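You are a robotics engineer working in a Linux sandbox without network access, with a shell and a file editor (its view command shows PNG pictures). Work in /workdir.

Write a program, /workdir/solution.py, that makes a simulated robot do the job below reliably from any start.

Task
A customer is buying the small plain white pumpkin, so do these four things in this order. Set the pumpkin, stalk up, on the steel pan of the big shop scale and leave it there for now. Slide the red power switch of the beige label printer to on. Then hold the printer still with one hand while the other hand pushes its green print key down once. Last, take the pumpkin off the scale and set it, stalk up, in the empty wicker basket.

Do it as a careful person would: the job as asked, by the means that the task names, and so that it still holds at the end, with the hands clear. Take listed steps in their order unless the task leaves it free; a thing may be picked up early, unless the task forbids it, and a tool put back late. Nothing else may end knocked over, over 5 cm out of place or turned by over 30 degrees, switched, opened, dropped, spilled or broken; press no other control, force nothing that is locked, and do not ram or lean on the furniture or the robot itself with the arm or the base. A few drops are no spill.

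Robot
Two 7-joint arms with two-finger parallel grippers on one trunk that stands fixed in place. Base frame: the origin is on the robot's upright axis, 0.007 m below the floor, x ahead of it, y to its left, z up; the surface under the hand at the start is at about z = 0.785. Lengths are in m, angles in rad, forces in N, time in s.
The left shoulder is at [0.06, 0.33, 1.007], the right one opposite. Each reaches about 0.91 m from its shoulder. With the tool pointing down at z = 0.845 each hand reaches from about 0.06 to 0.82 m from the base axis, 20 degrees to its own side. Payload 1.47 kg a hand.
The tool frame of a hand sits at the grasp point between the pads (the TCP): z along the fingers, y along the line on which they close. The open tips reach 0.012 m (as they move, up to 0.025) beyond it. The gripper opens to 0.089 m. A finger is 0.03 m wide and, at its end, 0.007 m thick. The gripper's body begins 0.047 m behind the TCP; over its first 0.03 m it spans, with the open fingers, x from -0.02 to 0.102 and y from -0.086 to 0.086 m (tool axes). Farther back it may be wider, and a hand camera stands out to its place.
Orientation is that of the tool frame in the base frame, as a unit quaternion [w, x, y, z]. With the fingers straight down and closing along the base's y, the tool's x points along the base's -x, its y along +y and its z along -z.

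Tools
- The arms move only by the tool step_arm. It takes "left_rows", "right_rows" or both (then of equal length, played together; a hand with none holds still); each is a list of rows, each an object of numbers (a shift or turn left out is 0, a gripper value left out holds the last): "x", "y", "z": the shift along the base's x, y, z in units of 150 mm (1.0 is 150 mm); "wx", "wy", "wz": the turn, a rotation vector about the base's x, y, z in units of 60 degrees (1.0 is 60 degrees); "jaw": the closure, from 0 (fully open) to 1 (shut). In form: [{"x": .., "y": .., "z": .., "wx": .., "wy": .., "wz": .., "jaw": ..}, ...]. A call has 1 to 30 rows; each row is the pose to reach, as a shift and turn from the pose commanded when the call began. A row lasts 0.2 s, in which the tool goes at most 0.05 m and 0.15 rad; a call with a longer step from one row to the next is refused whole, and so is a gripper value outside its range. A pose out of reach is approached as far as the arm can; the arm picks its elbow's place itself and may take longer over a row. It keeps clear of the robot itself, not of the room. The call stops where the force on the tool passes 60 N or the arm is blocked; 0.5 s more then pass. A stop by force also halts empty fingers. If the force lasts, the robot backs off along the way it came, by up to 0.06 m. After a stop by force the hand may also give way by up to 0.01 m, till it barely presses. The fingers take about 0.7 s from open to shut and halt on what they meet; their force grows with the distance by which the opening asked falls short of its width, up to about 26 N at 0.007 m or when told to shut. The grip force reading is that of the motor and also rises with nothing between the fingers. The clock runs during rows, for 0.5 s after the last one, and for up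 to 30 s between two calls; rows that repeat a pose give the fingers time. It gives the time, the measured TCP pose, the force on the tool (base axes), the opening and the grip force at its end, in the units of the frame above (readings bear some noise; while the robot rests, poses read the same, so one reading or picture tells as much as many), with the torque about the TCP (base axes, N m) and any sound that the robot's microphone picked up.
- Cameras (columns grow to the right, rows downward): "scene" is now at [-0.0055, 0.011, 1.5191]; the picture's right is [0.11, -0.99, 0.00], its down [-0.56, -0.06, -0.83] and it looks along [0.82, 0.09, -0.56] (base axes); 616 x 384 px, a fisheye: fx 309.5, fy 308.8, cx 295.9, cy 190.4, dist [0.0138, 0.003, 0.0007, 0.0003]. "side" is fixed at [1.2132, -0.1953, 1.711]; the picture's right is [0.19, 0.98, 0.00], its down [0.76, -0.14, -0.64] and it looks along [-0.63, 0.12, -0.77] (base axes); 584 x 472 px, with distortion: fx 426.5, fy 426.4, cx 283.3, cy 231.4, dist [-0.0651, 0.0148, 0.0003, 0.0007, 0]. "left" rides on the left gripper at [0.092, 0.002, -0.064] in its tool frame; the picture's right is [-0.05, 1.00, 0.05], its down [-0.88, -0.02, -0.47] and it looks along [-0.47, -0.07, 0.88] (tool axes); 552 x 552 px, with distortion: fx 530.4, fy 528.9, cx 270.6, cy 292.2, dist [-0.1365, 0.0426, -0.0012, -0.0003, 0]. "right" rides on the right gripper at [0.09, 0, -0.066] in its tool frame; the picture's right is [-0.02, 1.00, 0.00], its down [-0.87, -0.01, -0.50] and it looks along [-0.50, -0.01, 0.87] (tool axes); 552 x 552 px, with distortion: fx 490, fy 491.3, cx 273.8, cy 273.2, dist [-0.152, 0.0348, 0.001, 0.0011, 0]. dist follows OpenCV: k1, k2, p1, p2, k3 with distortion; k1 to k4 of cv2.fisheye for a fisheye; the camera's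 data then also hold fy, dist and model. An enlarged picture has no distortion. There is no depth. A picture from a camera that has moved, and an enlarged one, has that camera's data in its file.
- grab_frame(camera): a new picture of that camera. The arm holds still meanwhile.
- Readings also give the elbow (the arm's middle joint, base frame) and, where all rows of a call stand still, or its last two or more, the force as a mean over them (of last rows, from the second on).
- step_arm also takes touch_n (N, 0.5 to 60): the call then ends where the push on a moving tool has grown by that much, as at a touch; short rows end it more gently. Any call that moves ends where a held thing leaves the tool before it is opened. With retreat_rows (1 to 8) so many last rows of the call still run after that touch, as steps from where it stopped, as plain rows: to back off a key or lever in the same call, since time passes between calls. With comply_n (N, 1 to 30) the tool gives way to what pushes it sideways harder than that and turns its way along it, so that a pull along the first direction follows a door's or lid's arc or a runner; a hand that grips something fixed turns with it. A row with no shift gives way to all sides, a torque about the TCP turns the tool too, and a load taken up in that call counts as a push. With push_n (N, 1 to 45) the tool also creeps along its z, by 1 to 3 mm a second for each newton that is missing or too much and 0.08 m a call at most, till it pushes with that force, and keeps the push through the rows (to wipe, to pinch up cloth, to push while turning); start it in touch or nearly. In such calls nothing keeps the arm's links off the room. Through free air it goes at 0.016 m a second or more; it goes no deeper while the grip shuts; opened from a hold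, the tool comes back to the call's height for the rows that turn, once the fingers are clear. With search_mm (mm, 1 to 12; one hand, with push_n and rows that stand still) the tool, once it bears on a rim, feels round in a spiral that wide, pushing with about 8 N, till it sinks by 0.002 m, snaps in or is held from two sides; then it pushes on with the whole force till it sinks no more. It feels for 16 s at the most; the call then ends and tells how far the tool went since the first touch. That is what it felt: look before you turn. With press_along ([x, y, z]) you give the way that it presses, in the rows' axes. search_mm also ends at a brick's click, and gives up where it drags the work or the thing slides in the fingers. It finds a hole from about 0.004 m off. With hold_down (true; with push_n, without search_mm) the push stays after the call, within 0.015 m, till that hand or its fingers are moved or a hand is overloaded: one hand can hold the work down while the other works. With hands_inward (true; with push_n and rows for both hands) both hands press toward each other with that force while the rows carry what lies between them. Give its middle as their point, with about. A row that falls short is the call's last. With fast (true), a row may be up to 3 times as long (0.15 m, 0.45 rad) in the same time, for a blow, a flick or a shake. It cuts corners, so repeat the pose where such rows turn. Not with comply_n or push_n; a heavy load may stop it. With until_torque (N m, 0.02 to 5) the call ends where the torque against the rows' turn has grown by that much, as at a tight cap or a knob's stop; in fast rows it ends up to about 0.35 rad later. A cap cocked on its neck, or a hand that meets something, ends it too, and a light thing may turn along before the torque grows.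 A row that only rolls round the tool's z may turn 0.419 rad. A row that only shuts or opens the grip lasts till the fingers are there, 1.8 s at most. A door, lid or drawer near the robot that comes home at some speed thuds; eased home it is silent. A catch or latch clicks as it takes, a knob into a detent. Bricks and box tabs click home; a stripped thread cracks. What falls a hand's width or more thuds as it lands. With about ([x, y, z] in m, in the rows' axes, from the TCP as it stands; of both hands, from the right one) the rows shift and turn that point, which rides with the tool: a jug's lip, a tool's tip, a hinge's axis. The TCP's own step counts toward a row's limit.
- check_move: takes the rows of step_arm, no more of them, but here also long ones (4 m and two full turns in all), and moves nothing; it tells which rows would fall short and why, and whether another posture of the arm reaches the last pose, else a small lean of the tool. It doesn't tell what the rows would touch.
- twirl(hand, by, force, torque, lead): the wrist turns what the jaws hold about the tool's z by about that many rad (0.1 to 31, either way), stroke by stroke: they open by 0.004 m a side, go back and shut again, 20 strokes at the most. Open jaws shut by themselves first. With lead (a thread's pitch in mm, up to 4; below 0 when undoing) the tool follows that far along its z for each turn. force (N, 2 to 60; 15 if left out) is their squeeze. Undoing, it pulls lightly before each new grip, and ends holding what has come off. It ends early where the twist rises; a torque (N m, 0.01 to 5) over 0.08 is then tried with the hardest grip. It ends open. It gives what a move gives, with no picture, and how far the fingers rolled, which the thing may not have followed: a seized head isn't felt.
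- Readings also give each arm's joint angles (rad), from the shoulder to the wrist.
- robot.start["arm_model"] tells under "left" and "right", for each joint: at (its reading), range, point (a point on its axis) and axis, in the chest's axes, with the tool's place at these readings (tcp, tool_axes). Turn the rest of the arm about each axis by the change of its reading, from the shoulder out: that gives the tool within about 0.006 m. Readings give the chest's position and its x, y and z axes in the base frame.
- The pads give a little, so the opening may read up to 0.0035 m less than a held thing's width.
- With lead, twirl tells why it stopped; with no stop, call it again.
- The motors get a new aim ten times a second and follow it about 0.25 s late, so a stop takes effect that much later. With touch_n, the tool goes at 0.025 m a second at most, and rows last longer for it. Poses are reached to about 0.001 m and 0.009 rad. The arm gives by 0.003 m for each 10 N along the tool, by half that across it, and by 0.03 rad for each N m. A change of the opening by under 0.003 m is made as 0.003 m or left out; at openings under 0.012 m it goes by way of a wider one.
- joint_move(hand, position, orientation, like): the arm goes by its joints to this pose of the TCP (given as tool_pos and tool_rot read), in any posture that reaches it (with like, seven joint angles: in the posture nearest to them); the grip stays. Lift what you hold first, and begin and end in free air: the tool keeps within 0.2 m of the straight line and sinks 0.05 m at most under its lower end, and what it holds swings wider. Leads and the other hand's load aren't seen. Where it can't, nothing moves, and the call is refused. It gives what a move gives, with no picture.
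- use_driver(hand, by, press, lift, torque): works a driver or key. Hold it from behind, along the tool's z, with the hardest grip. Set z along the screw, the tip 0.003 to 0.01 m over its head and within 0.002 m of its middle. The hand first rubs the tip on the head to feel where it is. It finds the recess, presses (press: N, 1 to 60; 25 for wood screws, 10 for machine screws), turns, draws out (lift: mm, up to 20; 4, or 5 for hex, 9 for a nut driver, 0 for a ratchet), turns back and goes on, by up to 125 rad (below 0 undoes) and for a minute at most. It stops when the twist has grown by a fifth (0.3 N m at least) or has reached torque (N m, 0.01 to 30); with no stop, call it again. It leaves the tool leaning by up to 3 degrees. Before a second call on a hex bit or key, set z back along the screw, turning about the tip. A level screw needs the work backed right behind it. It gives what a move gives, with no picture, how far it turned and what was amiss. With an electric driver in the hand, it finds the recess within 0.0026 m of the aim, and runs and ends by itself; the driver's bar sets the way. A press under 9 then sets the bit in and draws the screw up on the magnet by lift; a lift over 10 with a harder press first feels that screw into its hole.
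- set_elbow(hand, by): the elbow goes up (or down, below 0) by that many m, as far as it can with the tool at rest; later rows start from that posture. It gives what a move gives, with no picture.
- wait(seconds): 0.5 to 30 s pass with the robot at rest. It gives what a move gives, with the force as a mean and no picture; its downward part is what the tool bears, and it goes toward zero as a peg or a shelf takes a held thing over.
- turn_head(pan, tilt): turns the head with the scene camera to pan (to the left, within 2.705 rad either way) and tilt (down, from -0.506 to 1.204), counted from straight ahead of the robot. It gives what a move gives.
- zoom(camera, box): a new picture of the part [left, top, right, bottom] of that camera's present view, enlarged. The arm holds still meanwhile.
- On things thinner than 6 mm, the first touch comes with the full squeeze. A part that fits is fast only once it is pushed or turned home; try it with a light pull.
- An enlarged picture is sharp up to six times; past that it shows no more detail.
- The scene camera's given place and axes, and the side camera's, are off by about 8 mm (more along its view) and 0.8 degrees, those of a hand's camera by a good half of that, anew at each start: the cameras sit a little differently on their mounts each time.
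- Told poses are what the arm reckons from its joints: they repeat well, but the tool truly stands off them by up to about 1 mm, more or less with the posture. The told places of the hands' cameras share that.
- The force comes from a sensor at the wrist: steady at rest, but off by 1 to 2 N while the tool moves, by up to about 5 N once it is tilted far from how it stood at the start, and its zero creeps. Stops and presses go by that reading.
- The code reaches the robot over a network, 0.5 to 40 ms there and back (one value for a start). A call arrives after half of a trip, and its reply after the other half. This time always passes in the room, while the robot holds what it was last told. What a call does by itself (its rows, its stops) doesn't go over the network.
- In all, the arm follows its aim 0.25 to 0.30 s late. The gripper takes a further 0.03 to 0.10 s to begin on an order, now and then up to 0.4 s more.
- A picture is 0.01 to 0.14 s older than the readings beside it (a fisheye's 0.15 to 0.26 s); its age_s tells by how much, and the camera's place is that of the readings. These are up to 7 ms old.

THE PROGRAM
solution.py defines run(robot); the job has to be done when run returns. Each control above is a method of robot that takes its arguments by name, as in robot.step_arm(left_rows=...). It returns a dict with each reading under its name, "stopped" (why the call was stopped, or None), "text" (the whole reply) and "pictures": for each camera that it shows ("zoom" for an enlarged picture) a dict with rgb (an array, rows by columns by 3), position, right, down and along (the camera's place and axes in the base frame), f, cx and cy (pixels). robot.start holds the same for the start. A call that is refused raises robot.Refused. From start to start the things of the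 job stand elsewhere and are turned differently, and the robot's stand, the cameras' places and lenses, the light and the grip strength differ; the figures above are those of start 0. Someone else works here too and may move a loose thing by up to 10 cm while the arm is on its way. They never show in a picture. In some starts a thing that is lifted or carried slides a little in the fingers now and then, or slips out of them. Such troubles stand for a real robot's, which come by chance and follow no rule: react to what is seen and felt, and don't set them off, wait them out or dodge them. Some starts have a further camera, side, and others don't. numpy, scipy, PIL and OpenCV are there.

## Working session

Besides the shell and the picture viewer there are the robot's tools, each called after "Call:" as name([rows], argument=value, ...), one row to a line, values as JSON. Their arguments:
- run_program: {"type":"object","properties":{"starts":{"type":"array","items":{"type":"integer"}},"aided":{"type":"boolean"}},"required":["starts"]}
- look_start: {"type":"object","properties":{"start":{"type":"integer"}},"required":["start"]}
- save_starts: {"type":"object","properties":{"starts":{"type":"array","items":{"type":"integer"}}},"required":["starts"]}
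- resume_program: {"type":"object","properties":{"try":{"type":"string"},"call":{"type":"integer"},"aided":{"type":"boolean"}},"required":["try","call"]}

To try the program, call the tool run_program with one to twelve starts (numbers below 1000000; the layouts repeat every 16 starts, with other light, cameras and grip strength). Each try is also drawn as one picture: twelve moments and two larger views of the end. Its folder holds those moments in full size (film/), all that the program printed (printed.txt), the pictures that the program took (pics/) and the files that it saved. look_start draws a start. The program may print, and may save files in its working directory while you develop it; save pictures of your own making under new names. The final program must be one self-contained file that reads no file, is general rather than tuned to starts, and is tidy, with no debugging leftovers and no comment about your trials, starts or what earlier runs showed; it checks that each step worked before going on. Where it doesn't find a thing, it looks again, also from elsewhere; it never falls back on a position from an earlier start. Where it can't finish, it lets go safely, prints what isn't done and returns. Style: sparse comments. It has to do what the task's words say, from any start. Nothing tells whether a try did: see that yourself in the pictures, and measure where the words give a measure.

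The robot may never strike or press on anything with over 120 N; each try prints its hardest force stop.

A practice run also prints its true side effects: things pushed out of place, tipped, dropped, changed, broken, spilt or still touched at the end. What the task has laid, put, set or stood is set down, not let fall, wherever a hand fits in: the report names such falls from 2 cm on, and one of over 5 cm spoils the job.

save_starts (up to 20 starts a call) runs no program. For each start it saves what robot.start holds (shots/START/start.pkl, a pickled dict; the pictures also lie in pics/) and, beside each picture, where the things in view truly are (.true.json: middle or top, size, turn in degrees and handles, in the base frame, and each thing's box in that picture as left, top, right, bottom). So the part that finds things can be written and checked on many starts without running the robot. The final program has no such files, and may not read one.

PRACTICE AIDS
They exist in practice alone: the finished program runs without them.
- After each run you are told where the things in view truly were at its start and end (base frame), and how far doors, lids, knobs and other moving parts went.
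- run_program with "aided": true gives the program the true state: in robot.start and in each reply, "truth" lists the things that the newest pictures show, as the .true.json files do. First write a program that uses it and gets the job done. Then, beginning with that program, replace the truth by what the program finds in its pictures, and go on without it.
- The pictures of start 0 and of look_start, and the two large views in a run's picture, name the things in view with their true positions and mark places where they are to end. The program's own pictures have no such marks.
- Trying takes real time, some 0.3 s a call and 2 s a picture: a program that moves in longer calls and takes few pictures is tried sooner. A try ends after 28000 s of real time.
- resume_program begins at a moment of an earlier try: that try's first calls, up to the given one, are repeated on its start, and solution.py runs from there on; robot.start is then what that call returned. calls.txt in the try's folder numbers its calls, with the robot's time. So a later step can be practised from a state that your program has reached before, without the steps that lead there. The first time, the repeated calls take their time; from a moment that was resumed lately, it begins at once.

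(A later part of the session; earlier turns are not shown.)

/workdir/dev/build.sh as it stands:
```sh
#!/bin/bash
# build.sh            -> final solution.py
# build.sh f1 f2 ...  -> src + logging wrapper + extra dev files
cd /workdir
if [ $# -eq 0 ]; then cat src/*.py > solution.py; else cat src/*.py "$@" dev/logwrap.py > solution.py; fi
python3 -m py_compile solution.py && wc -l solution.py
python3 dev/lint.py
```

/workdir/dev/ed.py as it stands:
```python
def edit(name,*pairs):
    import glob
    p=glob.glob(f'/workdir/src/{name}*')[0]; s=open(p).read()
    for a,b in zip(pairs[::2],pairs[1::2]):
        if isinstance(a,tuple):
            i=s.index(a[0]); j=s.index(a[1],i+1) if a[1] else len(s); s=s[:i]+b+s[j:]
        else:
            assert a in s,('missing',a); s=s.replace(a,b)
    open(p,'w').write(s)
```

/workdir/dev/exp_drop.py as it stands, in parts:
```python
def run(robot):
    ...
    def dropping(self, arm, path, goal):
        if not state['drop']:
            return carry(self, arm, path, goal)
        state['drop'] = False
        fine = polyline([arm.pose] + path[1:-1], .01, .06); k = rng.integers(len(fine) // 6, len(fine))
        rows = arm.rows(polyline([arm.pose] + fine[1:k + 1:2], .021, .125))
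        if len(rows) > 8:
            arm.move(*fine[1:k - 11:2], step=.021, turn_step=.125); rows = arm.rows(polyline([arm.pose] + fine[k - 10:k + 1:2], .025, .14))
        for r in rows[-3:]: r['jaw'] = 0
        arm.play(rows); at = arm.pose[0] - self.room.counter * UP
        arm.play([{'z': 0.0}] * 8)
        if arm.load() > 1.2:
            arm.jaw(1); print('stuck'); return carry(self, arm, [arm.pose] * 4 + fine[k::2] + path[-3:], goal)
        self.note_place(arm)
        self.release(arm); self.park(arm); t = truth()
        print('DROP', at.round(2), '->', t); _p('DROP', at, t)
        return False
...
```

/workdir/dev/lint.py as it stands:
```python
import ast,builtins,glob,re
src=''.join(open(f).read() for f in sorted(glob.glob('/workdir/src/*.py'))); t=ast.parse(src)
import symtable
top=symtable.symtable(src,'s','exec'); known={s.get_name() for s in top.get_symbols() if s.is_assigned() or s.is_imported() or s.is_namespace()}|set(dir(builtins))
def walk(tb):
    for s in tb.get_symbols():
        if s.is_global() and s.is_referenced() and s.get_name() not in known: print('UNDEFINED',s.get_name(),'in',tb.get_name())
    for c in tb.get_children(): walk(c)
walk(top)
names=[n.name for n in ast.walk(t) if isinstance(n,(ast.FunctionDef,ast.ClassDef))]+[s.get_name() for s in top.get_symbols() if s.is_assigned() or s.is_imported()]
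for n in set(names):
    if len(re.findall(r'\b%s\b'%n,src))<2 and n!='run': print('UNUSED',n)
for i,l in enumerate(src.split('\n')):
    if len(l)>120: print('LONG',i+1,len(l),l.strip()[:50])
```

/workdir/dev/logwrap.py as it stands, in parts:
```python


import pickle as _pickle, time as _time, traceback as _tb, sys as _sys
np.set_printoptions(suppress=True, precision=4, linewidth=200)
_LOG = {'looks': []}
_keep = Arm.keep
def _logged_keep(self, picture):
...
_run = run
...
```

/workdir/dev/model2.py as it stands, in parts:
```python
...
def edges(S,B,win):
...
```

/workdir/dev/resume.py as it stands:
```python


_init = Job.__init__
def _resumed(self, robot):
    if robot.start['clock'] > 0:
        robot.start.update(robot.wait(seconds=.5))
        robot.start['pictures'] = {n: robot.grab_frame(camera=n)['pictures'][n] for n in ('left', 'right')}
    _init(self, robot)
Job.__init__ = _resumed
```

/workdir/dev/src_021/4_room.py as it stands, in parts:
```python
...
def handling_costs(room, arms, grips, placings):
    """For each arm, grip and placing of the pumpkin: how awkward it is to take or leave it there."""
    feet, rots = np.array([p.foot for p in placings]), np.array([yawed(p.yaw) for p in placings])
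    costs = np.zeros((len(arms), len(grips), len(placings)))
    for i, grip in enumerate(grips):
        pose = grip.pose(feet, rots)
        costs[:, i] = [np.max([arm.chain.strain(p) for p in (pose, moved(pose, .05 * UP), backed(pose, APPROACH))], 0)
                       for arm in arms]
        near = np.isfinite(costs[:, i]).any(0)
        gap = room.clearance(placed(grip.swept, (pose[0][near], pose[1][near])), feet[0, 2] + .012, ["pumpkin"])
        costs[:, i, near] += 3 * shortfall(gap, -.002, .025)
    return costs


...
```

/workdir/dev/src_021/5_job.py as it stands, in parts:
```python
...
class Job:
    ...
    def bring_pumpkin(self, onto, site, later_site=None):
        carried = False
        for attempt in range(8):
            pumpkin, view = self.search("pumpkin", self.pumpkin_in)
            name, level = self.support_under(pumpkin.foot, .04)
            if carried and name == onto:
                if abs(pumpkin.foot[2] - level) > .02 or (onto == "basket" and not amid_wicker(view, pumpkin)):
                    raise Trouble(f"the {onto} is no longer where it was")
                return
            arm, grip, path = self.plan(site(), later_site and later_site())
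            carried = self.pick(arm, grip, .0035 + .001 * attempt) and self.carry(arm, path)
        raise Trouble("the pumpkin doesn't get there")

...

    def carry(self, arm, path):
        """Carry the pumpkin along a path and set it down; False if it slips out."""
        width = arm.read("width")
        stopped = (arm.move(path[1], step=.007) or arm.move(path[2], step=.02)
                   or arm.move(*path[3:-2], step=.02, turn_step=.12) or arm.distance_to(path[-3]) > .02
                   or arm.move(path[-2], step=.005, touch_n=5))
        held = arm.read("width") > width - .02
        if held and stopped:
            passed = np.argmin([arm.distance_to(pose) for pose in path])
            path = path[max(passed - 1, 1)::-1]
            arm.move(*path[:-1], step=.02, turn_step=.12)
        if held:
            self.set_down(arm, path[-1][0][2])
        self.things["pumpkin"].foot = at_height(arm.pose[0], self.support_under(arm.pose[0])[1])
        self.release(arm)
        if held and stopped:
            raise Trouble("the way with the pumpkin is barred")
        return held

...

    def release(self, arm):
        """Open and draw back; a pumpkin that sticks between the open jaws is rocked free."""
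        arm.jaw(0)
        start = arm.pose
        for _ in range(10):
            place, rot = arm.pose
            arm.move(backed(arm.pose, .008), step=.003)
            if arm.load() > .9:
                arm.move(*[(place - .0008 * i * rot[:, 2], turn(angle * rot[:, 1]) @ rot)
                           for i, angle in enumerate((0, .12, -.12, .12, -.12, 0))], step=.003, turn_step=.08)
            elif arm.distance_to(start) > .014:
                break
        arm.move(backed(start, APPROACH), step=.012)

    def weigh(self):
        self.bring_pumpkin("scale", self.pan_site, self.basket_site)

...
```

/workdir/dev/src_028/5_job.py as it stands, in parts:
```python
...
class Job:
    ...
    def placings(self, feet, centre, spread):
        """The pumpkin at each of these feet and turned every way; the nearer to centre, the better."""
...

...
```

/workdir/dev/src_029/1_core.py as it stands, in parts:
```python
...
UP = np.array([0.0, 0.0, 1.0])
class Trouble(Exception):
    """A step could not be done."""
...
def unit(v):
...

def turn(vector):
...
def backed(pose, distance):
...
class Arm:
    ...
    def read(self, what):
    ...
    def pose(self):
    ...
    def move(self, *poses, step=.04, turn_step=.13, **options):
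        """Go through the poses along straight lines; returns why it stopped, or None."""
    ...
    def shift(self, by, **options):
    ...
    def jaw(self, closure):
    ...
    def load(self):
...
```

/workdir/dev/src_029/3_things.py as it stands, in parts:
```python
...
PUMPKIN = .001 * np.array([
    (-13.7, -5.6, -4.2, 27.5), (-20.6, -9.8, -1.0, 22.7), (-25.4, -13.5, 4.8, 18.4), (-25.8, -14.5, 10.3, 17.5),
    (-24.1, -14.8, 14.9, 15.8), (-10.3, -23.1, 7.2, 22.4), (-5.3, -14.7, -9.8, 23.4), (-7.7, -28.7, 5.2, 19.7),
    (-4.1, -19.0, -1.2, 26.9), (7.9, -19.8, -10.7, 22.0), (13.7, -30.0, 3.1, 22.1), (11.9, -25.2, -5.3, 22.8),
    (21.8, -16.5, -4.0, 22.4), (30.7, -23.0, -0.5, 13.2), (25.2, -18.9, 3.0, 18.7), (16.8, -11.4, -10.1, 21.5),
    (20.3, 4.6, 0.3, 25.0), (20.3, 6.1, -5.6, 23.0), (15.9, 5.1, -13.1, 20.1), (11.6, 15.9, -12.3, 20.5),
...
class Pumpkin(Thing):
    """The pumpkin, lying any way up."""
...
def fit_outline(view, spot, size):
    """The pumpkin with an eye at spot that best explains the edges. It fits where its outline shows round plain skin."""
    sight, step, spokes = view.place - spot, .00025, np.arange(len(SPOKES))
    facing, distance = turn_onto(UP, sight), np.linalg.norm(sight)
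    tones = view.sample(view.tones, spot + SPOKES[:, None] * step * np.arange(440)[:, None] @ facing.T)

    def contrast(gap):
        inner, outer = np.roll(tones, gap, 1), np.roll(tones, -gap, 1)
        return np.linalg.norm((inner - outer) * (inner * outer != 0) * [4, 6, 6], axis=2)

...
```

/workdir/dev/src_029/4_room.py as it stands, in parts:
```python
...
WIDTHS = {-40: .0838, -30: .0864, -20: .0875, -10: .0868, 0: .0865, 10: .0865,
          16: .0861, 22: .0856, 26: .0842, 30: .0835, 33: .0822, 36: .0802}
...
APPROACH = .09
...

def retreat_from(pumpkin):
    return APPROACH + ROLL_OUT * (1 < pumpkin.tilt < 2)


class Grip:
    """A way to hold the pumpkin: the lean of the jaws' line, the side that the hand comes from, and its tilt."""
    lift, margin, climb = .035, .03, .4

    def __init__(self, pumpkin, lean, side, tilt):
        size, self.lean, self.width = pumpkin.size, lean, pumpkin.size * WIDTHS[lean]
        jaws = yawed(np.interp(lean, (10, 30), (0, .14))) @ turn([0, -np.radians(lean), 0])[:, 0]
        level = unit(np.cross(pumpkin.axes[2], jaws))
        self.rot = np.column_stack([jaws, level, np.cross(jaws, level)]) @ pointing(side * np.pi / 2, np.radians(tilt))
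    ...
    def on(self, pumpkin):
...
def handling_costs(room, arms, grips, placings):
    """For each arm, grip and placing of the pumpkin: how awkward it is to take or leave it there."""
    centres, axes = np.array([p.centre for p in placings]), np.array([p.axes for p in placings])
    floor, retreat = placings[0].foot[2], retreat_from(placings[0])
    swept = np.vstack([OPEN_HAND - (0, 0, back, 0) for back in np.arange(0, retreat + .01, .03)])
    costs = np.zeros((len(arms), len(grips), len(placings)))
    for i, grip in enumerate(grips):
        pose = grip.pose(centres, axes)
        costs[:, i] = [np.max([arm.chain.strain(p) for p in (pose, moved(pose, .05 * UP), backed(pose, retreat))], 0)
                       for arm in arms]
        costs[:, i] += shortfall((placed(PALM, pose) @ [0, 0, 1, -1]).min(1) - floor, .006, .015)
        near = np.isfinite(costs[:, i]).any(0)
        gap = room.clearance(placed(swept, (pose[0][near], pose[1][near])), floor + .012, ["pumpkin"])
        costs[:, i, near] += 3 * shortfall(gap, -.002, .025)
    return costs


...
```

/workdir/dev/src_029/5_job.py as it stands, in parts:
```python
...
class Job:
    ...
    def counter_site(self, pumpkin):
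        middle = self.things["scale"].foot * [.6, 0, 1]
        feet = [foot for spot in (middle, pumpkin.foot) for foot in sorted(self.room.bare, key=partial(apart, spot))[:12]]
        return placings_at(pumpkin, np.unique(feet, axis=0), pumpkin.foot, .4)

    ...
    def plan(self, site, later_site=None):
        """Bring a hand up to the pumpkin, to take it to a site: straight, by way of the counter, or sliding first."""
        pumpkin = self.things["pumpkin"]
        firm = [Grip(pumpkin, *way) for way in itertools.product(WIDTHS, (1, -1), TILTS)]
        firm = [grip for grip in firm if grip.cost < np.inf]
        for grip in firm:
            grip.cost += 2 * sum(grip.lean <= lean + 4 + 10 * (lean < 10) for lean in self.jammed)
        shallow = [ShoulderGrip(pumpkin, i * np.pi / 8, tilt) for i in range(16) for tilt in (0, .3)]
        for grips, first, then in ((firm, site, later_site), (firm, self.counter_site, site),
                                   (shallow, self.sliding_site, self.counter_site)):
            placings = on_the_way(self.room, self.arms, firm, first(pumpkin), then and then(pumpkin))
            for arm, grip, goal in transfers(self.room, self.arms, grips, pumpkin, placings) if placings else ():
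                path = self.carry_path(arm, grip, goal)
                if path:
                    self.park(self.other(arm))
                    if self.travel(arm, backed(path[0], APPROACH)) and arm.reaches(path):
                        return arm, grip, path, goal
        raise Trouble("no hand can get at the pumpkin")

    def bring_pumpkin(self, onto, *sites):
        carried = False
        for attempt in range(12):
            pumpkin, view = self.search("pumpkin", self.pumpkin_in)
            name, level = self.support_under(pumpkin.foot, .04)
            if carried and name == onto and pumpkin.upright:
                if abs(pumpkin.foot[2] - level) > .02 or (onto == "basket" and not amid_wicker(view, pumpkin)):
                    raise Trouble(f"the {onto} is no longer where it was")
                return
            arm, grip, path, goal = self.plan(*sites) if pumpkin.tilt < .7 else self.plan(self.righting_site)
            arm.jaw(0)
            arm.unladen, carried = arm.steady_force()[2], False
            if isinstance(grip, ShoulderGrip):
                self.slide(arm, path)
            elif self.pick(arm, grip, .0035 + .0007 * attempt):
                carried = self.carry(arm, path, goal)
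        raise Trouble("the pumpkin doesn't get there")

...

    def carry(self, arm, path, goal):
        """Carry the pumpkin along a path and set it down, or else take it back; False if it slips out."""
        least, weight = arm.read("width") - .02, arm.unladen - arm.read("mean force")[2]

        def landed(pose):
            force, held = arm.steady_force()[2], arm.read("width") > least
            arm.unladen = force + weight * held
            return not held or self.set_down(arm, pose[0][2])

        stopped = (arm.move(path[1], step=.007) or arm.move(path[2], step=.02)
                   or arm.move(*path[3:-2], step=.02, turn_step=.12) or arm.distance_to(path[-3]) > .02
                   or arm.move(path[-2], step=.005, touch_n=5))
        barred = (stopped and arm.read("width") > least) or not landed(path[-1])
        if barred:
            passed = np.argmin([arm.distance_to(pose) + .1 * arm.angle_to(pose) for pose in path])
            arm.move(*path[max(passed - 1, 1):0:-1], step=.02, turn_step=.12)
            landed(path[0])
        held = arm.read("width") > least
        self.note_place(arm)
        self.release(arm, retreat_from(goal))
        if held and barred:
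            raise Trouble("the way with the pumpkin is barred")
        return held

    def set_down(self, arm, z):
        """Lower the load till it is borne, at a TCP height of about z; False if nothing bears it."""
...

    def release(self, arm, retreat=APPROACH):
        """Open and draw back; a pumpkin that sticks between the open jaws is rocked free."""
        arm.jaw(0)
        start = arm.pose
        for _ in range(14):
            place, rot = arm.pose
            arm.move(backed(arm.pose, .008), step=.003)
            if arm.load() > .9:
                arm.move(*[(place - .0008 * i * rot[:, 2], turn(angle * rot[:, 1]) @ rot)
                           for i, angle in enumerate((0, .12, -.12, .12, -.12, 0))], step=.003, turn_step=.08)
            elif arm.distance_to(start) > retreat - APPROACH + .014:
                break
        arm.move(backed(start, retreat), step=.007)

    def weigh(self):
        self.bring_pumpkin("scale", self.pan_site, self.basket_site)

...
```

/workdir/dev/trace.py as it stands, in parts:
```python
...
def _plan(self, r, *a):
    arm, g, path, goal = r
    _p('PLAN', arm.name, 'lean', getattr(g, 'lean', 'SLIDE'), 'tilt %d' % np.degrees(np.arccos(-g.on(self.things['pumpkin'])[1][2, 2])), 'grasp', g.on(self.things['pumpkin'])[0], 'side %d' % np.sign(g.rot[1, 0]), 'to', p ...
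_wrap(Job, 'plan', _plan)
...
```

```bash
cd /workdir/dev && python3 - <<'E'
from ed import edit
edit('5',
('    def release(self','    def weigh'),'''    def release(self, arm):
        """Open, rise off the pumpkin and draw back; if it sticks between the open jaws, rock it free."""
        arm.jaw(0)
        start, rot = arm.pose
        up = unit(np.cross(rot[:, 1], np.cross(UP, rot[:, 1])))
        for _ in range(24):
            arm.shift(.008 * up, step=.003)
            if arm.load() > .9:
                self.set_down(arm, start[2])
                arm.move(*[(arm.pose[0] + .0008 * i * up, turn(angle * rot[:, 1]) @ rot)
                           for i, angle in enumerate((0, .12, -.12, .12, -.12, 0))], step=.003, turn_step=.08)
            elif (arm.pose[0] - start) @ up > .054 + .04 * rot[:, 2] @ up:
                return arm.move(backed(arm.pose, APPROACH - .015), step=.007)
        raise Trouble("the pumpkin sticks in the hand")

''',
'self.release(arm, retreat_from(goal))','self.release(arm)',
'def carry(self, arm, path, goal):','def carry(self, arm, path):',
'self.carry(arm, path, goal)','self.carry(arm, path)',
'arm, grip, path, goal = self.plan','arm, grip, path = self.plan',
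'return arm, grip, path, goal','return arm, grip, path',
'''        middle = self.things["scale"].foot * [.6, 0, 1]
        feet = [foot for spot in (middle, pumpkin.foot) for foot in''','''        spots = self.things["scale"].foot * [.6, 0, 1], pumpkin.foot
        feet = [foot for spot in spots for foot in''')
edit('4',('def retreat_from','class Grip'),'',
'''    floor, retreat = placings[0].foot[2], retreat_from(placings[0])
''','',
'''    costs = np.zeros((len(arms), len(grips), len(placings)))''','''    floor, costs = placings[0].foot[2], np.zeros((len(arms), len(grips), len(placings)))''',
'retreat + .01','APPROACH + .01','backed(pose, retreat)','backed(pose, APPROACH)')
edit('3','that best explains the edges. It fits where its outline shows round plain skin."""','that best explains the edges; it fits if its outline shows round plain skin."""')
edit('5','        spots = self.things["scale"]','        near = self.things["scale"]','for spot in spots for foot','for spot in near for foot')
s=open('trace.py').read().replace('arm, g, path, goal = r','arm, g, path = r').replace("'t%d>%d' % (np.degrees(self.things['pumpkin'].tilt), np.degrees(goal.tilt))","'endtilt %d' % np.degrees(np.arccos(-path[-1][1][2, 2]))"); open('trace.py','w').write(s)
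s=open('exp_drop.py').read().replace(', goal)',')'); open('exp_drop.py','w').write(s)
E
cat > t37.py <<'E'
from off import *
P=Pumpkin(0*UP)
for l in WIDTHS:
    g=Grip(P,l,1,0); p,r=g.on(P); c=(P.centre+PUMPKIN[:,:3]-p)@r; o=''
    for s in (1,-1):
        e=s*c[:,1]+PUMPKIN[:,3]; i=np.argsort(-e)[:2]; o+=' | %.1f '%(1000*e[i[0]])+' '.join('(%.0f,%.0f;%.1f)'%(1000*c[k,0],1000*c[k,2],1000*(e[k]-e[i[0]])) for k in i)
    print(l,'%.1f'%g.cost,o)
E
python3 t37.py; cd ..; dev/build.sh dev/trace.py dev/resume.py
```

```text
-40 21.4  | 42.2 (6,4;0.0) (-16,2;-0.5) | 43.9 (-15,21;0.0) (-15,17;-0.0)
-30 2.5  | 43.4 (6,-1;0.0) (-16,-4;-0.1) | 45.0 (-15,8;0.0) (-15,3;-0.9)
-20 2.3  | 44.3 (-16,-8;0.0) (6,-6;-0.3) | 45.3 (-15,-5;0.0) (2,-3;-1.1)
-10 0.5  | 44.9 (5,-16;0.0) (-16,-12;-0.4) | 44.7 (-15,-18;0.0) (-14,-13;-0.4)
0 0.1  | 45.3 (5,-21;0.0) (-16,-17;-1.1) | 43.8 (5,-20;0.0) (-14,-26;-0.0)
10 0.3  | 45.0 (5,-9;0.0) (-19,-11;-1.0) | 43.5 (5,-16;0.0) (-10,-15;-0.4)
16 0.5  | 44.8 (4,-2;0.0) (-20,-4;-1.8) | 43.2 (-9,-12;0.0) (6,-14;-0.4)
22 0.9  | 44.2 (3,5;0.0) (-21,3;-2.6) | 42.9 (-8,-10;0.0) (8,-3;-0.4)
26 1.2  | 43.7 (2,9;0.0) (-22,8;-3.1) | 42.5 (-7,-8;0.0) (9,-1;-0.3)
30 2.5  | 43.1 (2,14;0.0) (-22,12;-3.6) | 42.0 (-7,-6;0.0) (-4,0;-0.0)
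33 5.8  | 42.6 (2,17;0.0) (-22,16;-3.5) | 41.8 (-4,2;0.0) (10,2;-0.2)
36 11.2  | 42.0 (2,21;0.0) (-22,20;-3.4) | 41.6 (-4,4;0.0) (8,9;-0.1)
1582 solution.py
```

```bash
cd /workdir && wc -l src/*.py && cat dev/build.sh
```

```text
  388 src/1_core.py
  136 src/2_survey.py
  278 src/3_things.py
  280 src/4_room.py
  412 src/5_job.py
 1494 total
#!/bin/bash
# build.sh            -> final solution.py
# build.sh f1 f2 ...  -> src + logging wrapper + extra dev files
cd /workdir
if [ $# -eq 0 ]; then cat src/*.py > solution.py; else cat src/*.py "$@" dev/logwrap.py > solution.py; fi
python3 -m py_compile solution.py && wc -l solution.py
python3 dev/lint.py
```

```bash
cd /workdir && cat src/1_core.py src/2_survey.py
```

```text
"""Weigh the white pumpkin, switch the label printer on, print, and put the pumpkin in the basket."""
import itertools
from contextlib import suppress
from dataclasses import dataclass, field, replace
from functools import cache, cached_property, partial

import cv2
import numpy as np
from scipy import ndimage
from scipy.optimize import least_squares, minimize
from scipy.spatial.transform import Rotation

UP = np.array([0.0, 0.0, 1.0])


class Trouble(Exception):
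    """A step could not be done."""


# ---------------------------------------------------------------- geometry

def unit(v):
    return np.asarray(v, float) / np.linalg.norm(v)


def turn(vector):
    return cv2.Rodrigues(np.asarray(vector, float))[0]


def turn_between(start, end):
    return Rotation.from_matrix(end @ start.T).as_rotvec()


def turn_onto(start, end):
    start, end = unit(start), unit(end)
    return turn(np.cross(start, end) / np.sinc(np.arccos(np.clip(start @ end, -1, 1)) / np.pi))


def yawed(angle):
    return turn([0, 0, angle])


def heading(v):
    return np.arctan2(v[..., 1], v[..., 0])


def wrap(angle):
    return (angle + np.pi) % (2 * np.pi) - np.pi


def at_height(p, z):
    return np.array([p[0], p[1], z])


def apart(a, b):
    return float(np.hypot(a[0] - b[0], a[1] - b[1]))


def shortfall(value, least, ample):
    """A cost that grows from 0 at ample to 1 at least, and is infinite below."""
    return np.where(value < least, np.inf, (np.maximum(ample - value, 0) / (ample - least)) ** 2)


def moved(pose, by):
    return pose[0] + by, pose[1]


def backed(pose, distance):
    return moved(pose, -distance * pose[1][..., 2])


def pointing(azimuth, tilt):
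    """Tool axes with the fingers tilted from straight down toward azimuth, the camera on that side."""
    return yawed(azimuth) @ turn([0, -tilt, 0]) @ np.diag([1.0, -1.0, -1.0])


def line(start, end, step, turn_step):
    """Evenly spaced poses after start, up to end."""
    shift, spin = end[0] - start[0], turn_between(start[1], end[1])
    n = int(np.ceil(max(1, np.linalg.norm(shift) / step, np.linalg.norm(spin) / turn_step) - 1e-6))
    return [(start[0] + shift * i / n, turn(spin * i / n) @ start[1]) for i in range(1, n + 1)]


def polyline(poses, step, turn_step):
    return [pose for a, b in zip(poses, poses[1:]) for pose in line(a, b, step, turn_step)]


# ---------------------------------------------------------------- arms

def both_sides(balls):
    return balls + [(x, -y, z, r) for x, y, z, r in balls]


# The hand as balls (x, y, z, radius) in the tool frame.
PALM = np.array(both_sides([(0, .02, -.075, .03)]) + [
    (0, 0, -.11, .047), (0, 0, -.15, .047), (0, 0, -.19, .047), (0, 0, -.245, .055),
    (.098, 0, -.076, .028), (.065, 0, -.11, .015)])
OPEN_HAND = np.vstack([PALM, both_sides([
    (.008, .047, .005, .008), (-.008, .047, .005, .008), (0, .048, -.012, .014),
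    (0, .056, -.033, .017), (0, .067, -.052, .019), (0, .045, -.08, .02)])])
SHUT_HAND = np.vstack([PALM, both_sides([(0, .017, -.03, .02), (0, .022, -.055, .022)]),
                       (.007, 0, .016, .011), (-.007, 0, .016, .011), (0, 0, -.002, .018)])
SHUT_TIP = np.array([(x, y, .0245) for x in (-.015, .015) for y in (-.007, .007)])
SHUT_FINGERS = np.array([(x, y, .0245 - back, .12 * back) for x in (-.015, -.005, .005, .015)
                         for y in (-.007, .007) for back in np.linspace(0, .03, 5)])
OPEN_TIPS = np.array([(x, y, .0105) for x in (-.015, .015) for y in (-.0515, .0515)])


def placed(balls, pose):
    centres = pose[0][..., None, :] + balls[:, :3] @ np.swapaxes(pose[1], -1, -2)
    return np.concatenate([centres, balls[:, 3:] + 0 * centres[..., :1]], -1)


def gap_between(a, b):
    return float((np.linalg.norm(a[:, None, :3] - b[:, :3], axis=2) - a[:, None, 3] - b[:, 3]).min())


class Chain:
    """Kinematics of one arm."""

    def __init__(self, model, chest):
        self.rest = np.array(model["at"])
        self.low, self.high = np.array(model["range"]).T + [[.04], [-.04]]
        self.points = np.array(model["point"]) + chest
        self.axes = np.array([unit(a) for a in model["axis"]])
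        self.tcp = np.array(model["tcp"]) + chest
        self.tool = Rotation.from_matrix(np.array(model["tool_axes"]).T).as_matrix()
        self.shoulder, elbow, wrist = self.points[[0, 3, 5]]
        self.length = np.linalg.norm(elbow - self.shoulder) + np.linalg.norm(wrist - elbow)
        offset = (self.tcp - wrist) @ self.tool
        self.wrist_back, self.wrist_aside = offset[2], np.hypot(*offset[:2])

    def forward(self, q):
        rot, shift, points, axes = np.eye(3), np.zeros(3), np.empty((7, 3)), np.empty((7, 3))
        for i, angle in enumerate(q - self.rest):
            points[i], axes[i] = rot @ self.points[i] + shift, rot @ self.axes[i]
            rot = rot @ turn(self.axes[i] * angle)
            shift = points[i] - rot @ self.points[i]
        return rot @ self.tcp + shift, rot @ self.tool, points, axes

    def spare_reach(self, pose):
        z = pose[1][..., 2]
        v = pose[0] - self.wrist_back * z - self.shoulder
        return self.length - np.hypot((v * z).sum(-1), np.linalg.norm(np.cross(v, z), axis=-1) - self.wrist_aside)

    def bearing(self, pose):
        """The wrist's heading from the shoulder, and the hand's roll away from that."""
        out = heading(pose[0] - self.wrist_back * pose[1][..., 2] - self.shoulder)
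        return out, wrap(out - heading(np.cross(UP, pose[1][..., 1])))

    def strain(self, pose):
        """How near a pose lies to the arm's limits. A level hand needs more room, and mustn't point outward."""
        spare, (out, roll), z = self.spare_reach(pose), self.bearing(pose), pose[1][..., 2]
        unfolded = self.length - spare - .3 * (1 + z[..., 2]) ** 2
        outward = z[..., 0] * np.cos(out) + z[..., 1] * np.sin(out) + .6 * z[..., 2]
        return (shortfall(spare, .012, .05) + shortfall(unfolded, .17, .23)
                + shortfall(-abs(roll), -2.7, -1.5) + shortfall(-outward, -.3, -.1))

    def solve(self, pose, q, elbow_up=0.0):
        q = np.array(q, float)
        for i in range(50):
            p, rot, points, axes = self.forward(q)
            error = np.r_[pose[0] - p, .3 * cv2.Rodrigues(pose[1] @ rot.T)[0][:, 0]]
            jac = np.vstack([np.cross(axes, p - points).T, .3 * axes.T])
            inverse = jac.T @ np.linalg.inv(jac @ jac.T + 1e-4 * np.eye(6))
            wish = -np.eye(7)[2] * q[2] * elbow_up * (i < 35)
            change = inverse @ (error - jac @ wish) + wish
            q = np.clip(q + change * min(1, .4 / (abs(change).max() + 1e-9)), self.low, self.high)
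            if abs(change).max() < 3e-3:
                break
        return q if np.linalg.norm(error) < .002 else None

    def posture(self, pose):
        """Elbow-up joint angles for a pose, or None."""
        if self.spare_reach(pose) < .004:
            return None
        out, roll = np.multiply(self.bearing(pose), self.axes[0, 2])
        return self.solve(pose, [out, 0, 0, 1.8, 0, 1.3, roll], elbow_up=.5)

    def balls(self, q, hand):
        p, rot, points, _ = self.forward(q)
        limbs = np.vstack([np.linspace(points[0], points[3], 5), np.linspace(points[3], points[5], 7)])
        return np.vstack([placed(hand, (p, rot)), np.column_stack([limbs, np.full(12, .065)])])


class Arm:
    """One arm with its gripper and camera."""

    def __init__(self, robot, name, readings):
        self.robot, self.name, self.readings = robot, name, readings
        self.side = 1 if name == "left" else -1
        self.chain = Chain(readings["arm_model"][name], np.array(readings["chest position"]))
        p, rot = self.pose
        self.mount = np.zeros(6)
        self.views, self.clicks, self.unladen = [], 0, 0.0
        first = self.keep(readings["pictures"][name])
        self.lens_place, self.lens_axis = (first.place - p) @ rot, first.axes[:, 2] @ rot

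    def read(self, what):
        return np.array(self.readings[f"{self.name}_{what}"], float)

    @property
    def pose(self):
        return self.read("tool_pos"), Rotation.from_quat(np.roll(self.read("tool_rot"), -1)).as_matrix()

    @property
    def angles(self):
        return self.read("joint angles")

    @property
    def wound(self):
        """Whether the shoulder has wound itself away from the elbow-up posture."""
        return abs(self.angles[2]) > 1.3

    @property
    def hand(self):
        return OPEN_HAND if self.read("width") > .02 else SHUT_HAND

    def play(self, rows, **options):
        self.readings.update(self.robot.step_arm(**{f"{self.name}_rows": rows}, **options))
        self.clicks += "click" in self.readings["text"].partition("heard")[2]
        return self.readings["stopped"]

    def rows(self, poses):
        p, rot = self.pose
        steps = [np.r_[(pose[0] - p) / .15, turn_between(rot, pose[1]) / (np.pi / 3)] for pose in poses]
        return [dict(zip(("x", "y", "z", "wx", "wy", "wz"), step.tolist())) for step in steps]

    def move(self, *poses, step=.04, turn_step=.13, **options):
        """Go through the poses along straight lines; returns why it stopped, or None."""
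        path = polyline([self.pose, *poses], step, turn_step)
        for i in range(0, len(path), 22):
            stopped = self.play(self.rows(polyline([self.pose, *path[i:i + 22]], .048, .145)[:30]), **options)
            if stopped:
                return stopped
        return None

    def shift(self, by, **options):
        return self.move(moved(self.pose, by), **options)

    def go(self, *poses, **options):
        """Move through free air; False if the arm falls short."""
        if self.move(*poses, **options):
            raise Trouble(f"the {self.name} arm was stopped on its way")
        return self.distance_to(poses[-1]) < .01 and self.angle_to(poses[-1]) < .06

    def reaches(self, path):
        rows = self.rows(path[::-(len(path) // 30 + 1)][::-1])
        return "fall short" not in self.robot.check_move(**{f"{self.name}_rows": rows})["text"]

    def distance_to(self, pose):
        return np.linalg.norm(self.pose[0] - pose[0])

    def angle_to(self, pose):
        return np.linalg.norm(turn_between(self.pose[1], pose[1]))

    def rest(self, counter):
        return np.array([.32, .68 * self.side, counter + TALLEST + .12]), pointing(.9 * self.side, .3)

    def swing(self, pose):
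        """Go to a pose by the joints, ending with the elbow up."""
        q = self.chain.posture(pose)
        if q is None:
            raise Trouble(f"the {self.name} arm has no posture for a pose on its way")
        quaternion = np.roll(Rotation.from_matrix(pose[1]).as_quat(), 1)
        self.readings.update(self.robot.joint_move(
            hand=self.name, position=pose[0].tolist(), orientation=quaternion.tolist(), like=q.tolist()))
        if self.readings["stopped"]:
            raise Trouble(f"the {self.name} arm was stopped on its way")

    def jaw(self, closure):
        self.play([{"jaw": closure}] * 2)
        return float(self.read("width"))

    def steady_force(self):
        self.play([{"z": 0.0}] * 4)
        return self.read("mean force")

    def load(self):
        return self.unladen - self.steady_force()[2]

    def look(self):
        self.readings.update(self.robot.wait(seconds=.5))
        return self.keep(self.robot.grab_frame(camera=self.name)["pictures"][self.name])

    def keep(self, picture):
        view, (p, rot), half = View(picture, self.mount), self.pose, float(self.read("width")) / 2
        tip = .03 - .29 * half
        finger = np.array([(x, half + y, z) for x in (-.02, .02)
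                           for y, z in ((-.005, tip), (.013, tip), (-.005, -.045), (.04, -.045))])
        for side in (1, -1):
            view.hide(p + finger * [1, side, 1] @ rot.T)
        self.views.append(view)
        return view

    def viewing(self, eye, target, azimuth):
        """The tool pose that puts the camera at eye, looking at target."""
        rot = pointing(azimuth, .52)
        rot = turn_onto(rot @ self.lens_axis, np.subtract(target, eye)) @ rot
        return np.asarray(eye) - rot @ self.lens_place, rot


# ---------------------------------------------------------------- pictures

class View:
    """A hand camera's picture, freed of distortion. mount is that camera's correction, shared by its views."""

    def __init__(self, picture, mount):
        self.mount = mount
        self.told_place = np.array(picture["position"], float)
        self.told_axes = np.column_stack([picture[k] for k in ("right", "down", "along")])
        lens = np.array([[picture["f"], 0, picture["cx"]],
                         [0, picture.get("fy", picture["f"]), picture["cy"]], [0, 0, 1]], float)
        border = 24
        self.lens = lens + [[0, 0, border], [0, 0, border], [0, 0, 0]]
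        rows, columns = picture["rgb"].shape[:2]
        tools = cv2.fisheye if picture.get("model") == "fisheye" else cv2
        u, v = tools.initUndistortRectifyMap(lens, np.array(picture.get("dist", [0] * 5), float), np.eye(3),
                                             self.lens, (columns + 2 * border, rows + 2 * border), cv2.CV_32FC1)
        self.rgb = cv2.remap(np.asarray(picture["rgb"], np.uint8), u, v, cv2.INTER_CUBIC,
                             borderMode=cv2.BORDER_REPLICATE)
        self.valid = np.uint8((u > 1) & (u < columns - 2) & (v > 1) & (v < rows - 2))

    @property
    def place(self):
        return self.told_place + self.told_axes @ self.mount[:3]

    @property
    def axes(self):
        return self.told_axes @ turn(self.mount[3:])

    def project(self, points):
        q = (np.asarray(points) - self.place) @ self.axes @ self.lens.T
        return q[..., :2] / np.maximum(q[..., 2:], 1e-3)

    def hide(self, points):
        cv2.fillConvexPoly(self.valid, cv2.convexHull(np.int32(self.project(points))), 0)

    def sample(self, image, points):
        """The values of image at points in space; zero where they are not in sight."""
        pixels = np.float32(self.project(points).reshape(-1, 2))
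        count = len(pixels)
        pixels = np.resize(pixels, (count // 1000 + 1, 1000, 2))
        values = cv2.remap(image, pixels, None, cv2.INTER_LINEAR)
        values[cv2.remap(self.valid, pixels, None, cv2.INTER_NEAREST) == 0] = 0
        return values.reshape(-1, *image.shape[2:])[:count].reshape(np.shape(points)[:-1] + image.shape[2:])

    def rays(self, pixels):
        pixels = np.asarray(pixels, float)
        return np.concatenate([pixels, np.ones_like(pixels[..., :1])], -1) @ (self.axes @ np.linalg.inv(self.lens)).T

    def on_plane(self, pixels, z):
        rays, place = self.rays(pixels), self.place
        return place + rays * (z - place[2]) / rays[..., 2:]

    def share_to(self, point, z):
        """How many times as far off as a point the line of sight through it comes to height z."""
        return (z - self.place[2]) / (point - self.place)[2]

    def flatten(self, image, corner, cell, shape):
        """image as seen on the level plane through corner; rows run along x, columns along y."""
        plane = np.column_stack([[0, cell, 0], [cell, 0, 0], corner - self.place])
        return cv2.warpPerspective(image, self.lens @ self.axes.T @ plane, shape[::-1],
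                                   flags=cv2.INTER_LINEAR | cv2.WARP_INVERSE_MAP)

    @cached_property
    def tones(self):
        """Log brightness, red against green, and yellow against blue."""
        r, g, b = cv2.split(np.log(cv2.GaussianBlur(np.float32(self.rgb), (0, 0), .8) + 12))
        return cv2.merge([(r + g + b) / 3, r - g, (r + g) / 2 - b])

    @cached_property
    def detail(self):
        """Fine structure with evened-out contrast."""
        light = self.tones[..., 0].copy()
        fine = light - cv2.GaussianBlur(light, (0, 0), 3)
        return fine / np.sqrt(cv2.GaussianBlur(fine * fine, (0, 0), 4) + .012 ** 2) * self.valid

    @cached_property
    def features(self):
        grey = cv2.cvtColor(self.rgb, cv2.COLOR_RGB2GRAY)
        sift = cv2.SIFT_create(contrastThreshold=.012, enable_precise_upscale=True)
        points = sift.detect(grey, cv2.erode(self.valid, np.ones((9, 9))))
        strongest = {(int(k.pt[0] // 14), int(k.pt[1] // 14)): k for k in sorted(points, key=lambda k: k.response)}
        points, descriptors = sift.compute(grey, list(strongest.values()))
        return np.array([k.pt for k in points]), descriptors


TALLEST = .3


@cache
def matches(a, b):
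    """Pixels of the same spots in two views."""
    (pa, da), (pb, db) = a.features, b.features
    if min(len(pa), len(pb)) < 10:
        return np.zeros((0, 2)), np.zeros((0, 2))
    pairs = [m for m, n in cv2.BFMatcher().knnMatch(da, db, k=2) if m.distance < .72 * n.distance]
    pa, pb = pa[[m.queryIdx for m in pairs]], pb[[m.trainIdx for m in pairs]]
    if len(pairs) < 12:
        return pa[:0], pb[:0]
    _, agree = cv2.findHomography(pa, pb, cv2.RANSAC, 1.5)
    keep = np.flatnonzero(agree) if agree is not None and agree.sum() >= 10 else []
    keep = keep[::len(keep) // 50 + 1]
    return pa[keep], pb[keep]


def calibrate(arms):
    """Correct the cameras' mounts till all views agree on the counter's grain; returns the counter's height."""
    views = [view for arm in arms for view in arm.views]
    levels = np.arange(.55, 1.0, .004)
    pairs, heights = [], []
    for a, b in itertools.combinations(views, 2):
        pa, pb = matches(a, b)
        if len(pa) and np.linalg.norm(a.place - b.place) > .05:
            z = levels[:, None, None]
            misfit = np.median(np.linalg.norm(a.on_plane(pa, z) - b.on_plane(pb, z), axis=2), axis=1)
            pairs.append((a, b, pa, pb, misfit))
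            heights += [np.argmin(misfit)] * len(pa)
    if len(pairs) < 6:
        raise Trouble("the counter can't be made out")
    level = int(np.median(heights))
    pairs = [pair for pair in pairs if pair[4][level] < .03]
    spread = np.tile(np.repeat([.003, .006], 3), len(arms))

    def residuals(x):
        for arm, mount in zip(arms, x[1:].reshape(-1, 6)):
            arm.mount[:] = mount
        return np.concatenate([(a.on_plane(pa, x[0]) - b.on_plane(pb, x[0]))[:, :2].ravel()
                               * 700 / np.hypot(a.place[2] - x[0], b.place[2] - x[0])
                               for a, b, pa, pb, _ in pairs] + [np.tile(x[1:] / spread / 6, 36)])

    x = np.r_[levels[level], np.concatenate([arm.mount for arm in arms])]
    for tolerance in (4, .7):
        x = least_squares(residuals, x, loss="cauchy", f_scale=tolerance, x_scale=.001, ftol=1e-4).x
    residuals(x)
    return float(x[0])


class Relief:
    """Heights over a part of the counter, from the level at which the views agree."""
    CELL = .004

    def __init__(self, views, counter, low, high):
        self.views, self.corner = views, at_height(low, counter)
        self.shape = tuple(np.int32(np.subtract(high, low) / self.CELL))
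        self.fine = tuple(2 * n for n in self.shape)
        self.levels = np.arange(0, TALLEST, self.CELL)
        self.agreement = np.zeros((len(self.levels), *self.shape), np.float32)
        for i, level in enumerate(self.levels):
            corner = self.corner + [-self.CELL / 4, -self.CELL / 4, level]
            total, squares, count = np.zeros((3, *self.fine), np.float32)
            for view in views:
                flat = view.flatten(view.detail, corner, self.CELL / 2, self.fine)
                total += flat
                squares += flat * flat
                count += flat != 0
            count = np.maximum(count, 1)
            likeness = self.pooled((total * total - squares) / np.maximum(count * (count - 1), 1))
            self.agreement[i] = likeness / (self.pooled(squares / count) + .1) * self.pooled(1 - 1 / count)

    def pooled(self, image):
        return cv2.GaussianBlur(cv2.resize(image, self.shape[::-1], interpolation=cv2.INTER_AREA), (0, 0), 1.2)

    def agreement_at(self, points):
        cells = (points - self.corner) / self.CELL
        return ndimage.map_coordinates(self.agreement, np.roll(cells, 1, axis=1).T, order=1)

    def surface(self, height):
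        return self.corner + np.dstack([*np.indices(self.shape) * self.CELL, height])

    def skyline(self):
        """The top of all that stands on the counter. Plain things reach up to the lowest clear line of sight."""
        height = np.float32(self.levels[np.argmax(self.agreement - .8 * self.levels[:, None, None], 0)])
        sure = (self.agreement.max(0) > .36) & (abs(height - cv2.medianBlur(height, 5)) < .01)
        sure = ndimage.binary_opening(sure, np.ones((3, 3)))
        surface, bound = self.surface(height), np.where(sure, height, TALLEST)
        details = [view.sample(view.detail, cv2.resize(surface, self.fine[::-1])) for view in self.views]
        total = sum(details)
        for view, own in zip(self.views, details):
            rest = total - own
            likeness = self.pooled(own * rest) / np.sqrt(self.pooled(own * own) * self.pooled(rest * rest) + .01)
            seen = surface[ndimage.binary_erosion(sure & (likeness > .5))] - self.corner
            rays = view.place - self.corner - seen
            for level in self.levels[::2]:
                passed = (seen + rays * (level - seen[:, 2:]) / rays[:, 2:])[seen[:, 2] < level, :2]
                cells = tuple(np.clip(np.int32(passed / self.CELL + .5), 0, np.subtract(self.shape, 1)).T)
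                bound[cells] = np.minimum(bound[cells], level)
        bare = np.argwhere(ndimage.grey_opening(sure & (height < .01), 17))
        counter = cv2.fillConvexPoly(np.zeros(self.shape), cv2.convexHull(np.int32(bare[:, ::-1])), 1)
        bound = np.where(np.maximum.accumulate(counter), ndimage.median_filter(bound, 3), -TALLEST)
        return self.surface(np.where(sure, bound, ndimage.grey_opening(bound, 5)))


# Camera place, spot looked at and the hand's azimuth for the left arm; the right one mirrors them.
STATIONS = [((.50, .53, 1.48), (.58, .57), .9), ((.34, .55, 1.51), (.32, .58), .8), ((.37, .42, 1.51), (.31, .43), .1),
            ((.56, .34, 1.47), (.68, .33), .2), ((.40, .27, 1.51), (.34, .27), -.3),
            ((.52, .14, 1.47), (.70, .08), -.5), ((.37, .08, 1.49), (.34, .05), -1.2)]


def survey(arms):
    """Look over the whole counter with both hands' cameras."""
    rounds = [[arm.viewing(np.multiply(eye, (1, arm.side, 1)), (x, y * arm.side, .78), azimuth * arm.side)
               for eye, (x, y), azimuth in STATIONS] for arm in arms]
    for arm, poses in zip(arms, rounds):
        arm.views.clear()
        arm.jaw(0)
        arm.go((at_height(arm.pose[0], max(arm.pose[0][2], 1.18)), arm.pose[1]))
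        arm.swing(poses[0])
    for arm, poses in zip(arms, rounds):
        for pose in poses:
            arm.go(pose)
            arm.look()
        arm.swing(poses[1])
    counter = calibrate(arms)
    for arm, poses in zip(arms, rounds):
        for way in (-1, 1):
            arm.swing((np.array([.42, arm.side * (.28 + .13 * way), counter + TALLEST + .06]),
                       pointing(1.8 * way * arm.side, 0)))
            arm.look()
        arm.swing(arm.rest(counter))
    return Relief([view for arm in arms for view in arm.views], calibrate(arms), (.1, -.84), (1.06, .84))
```

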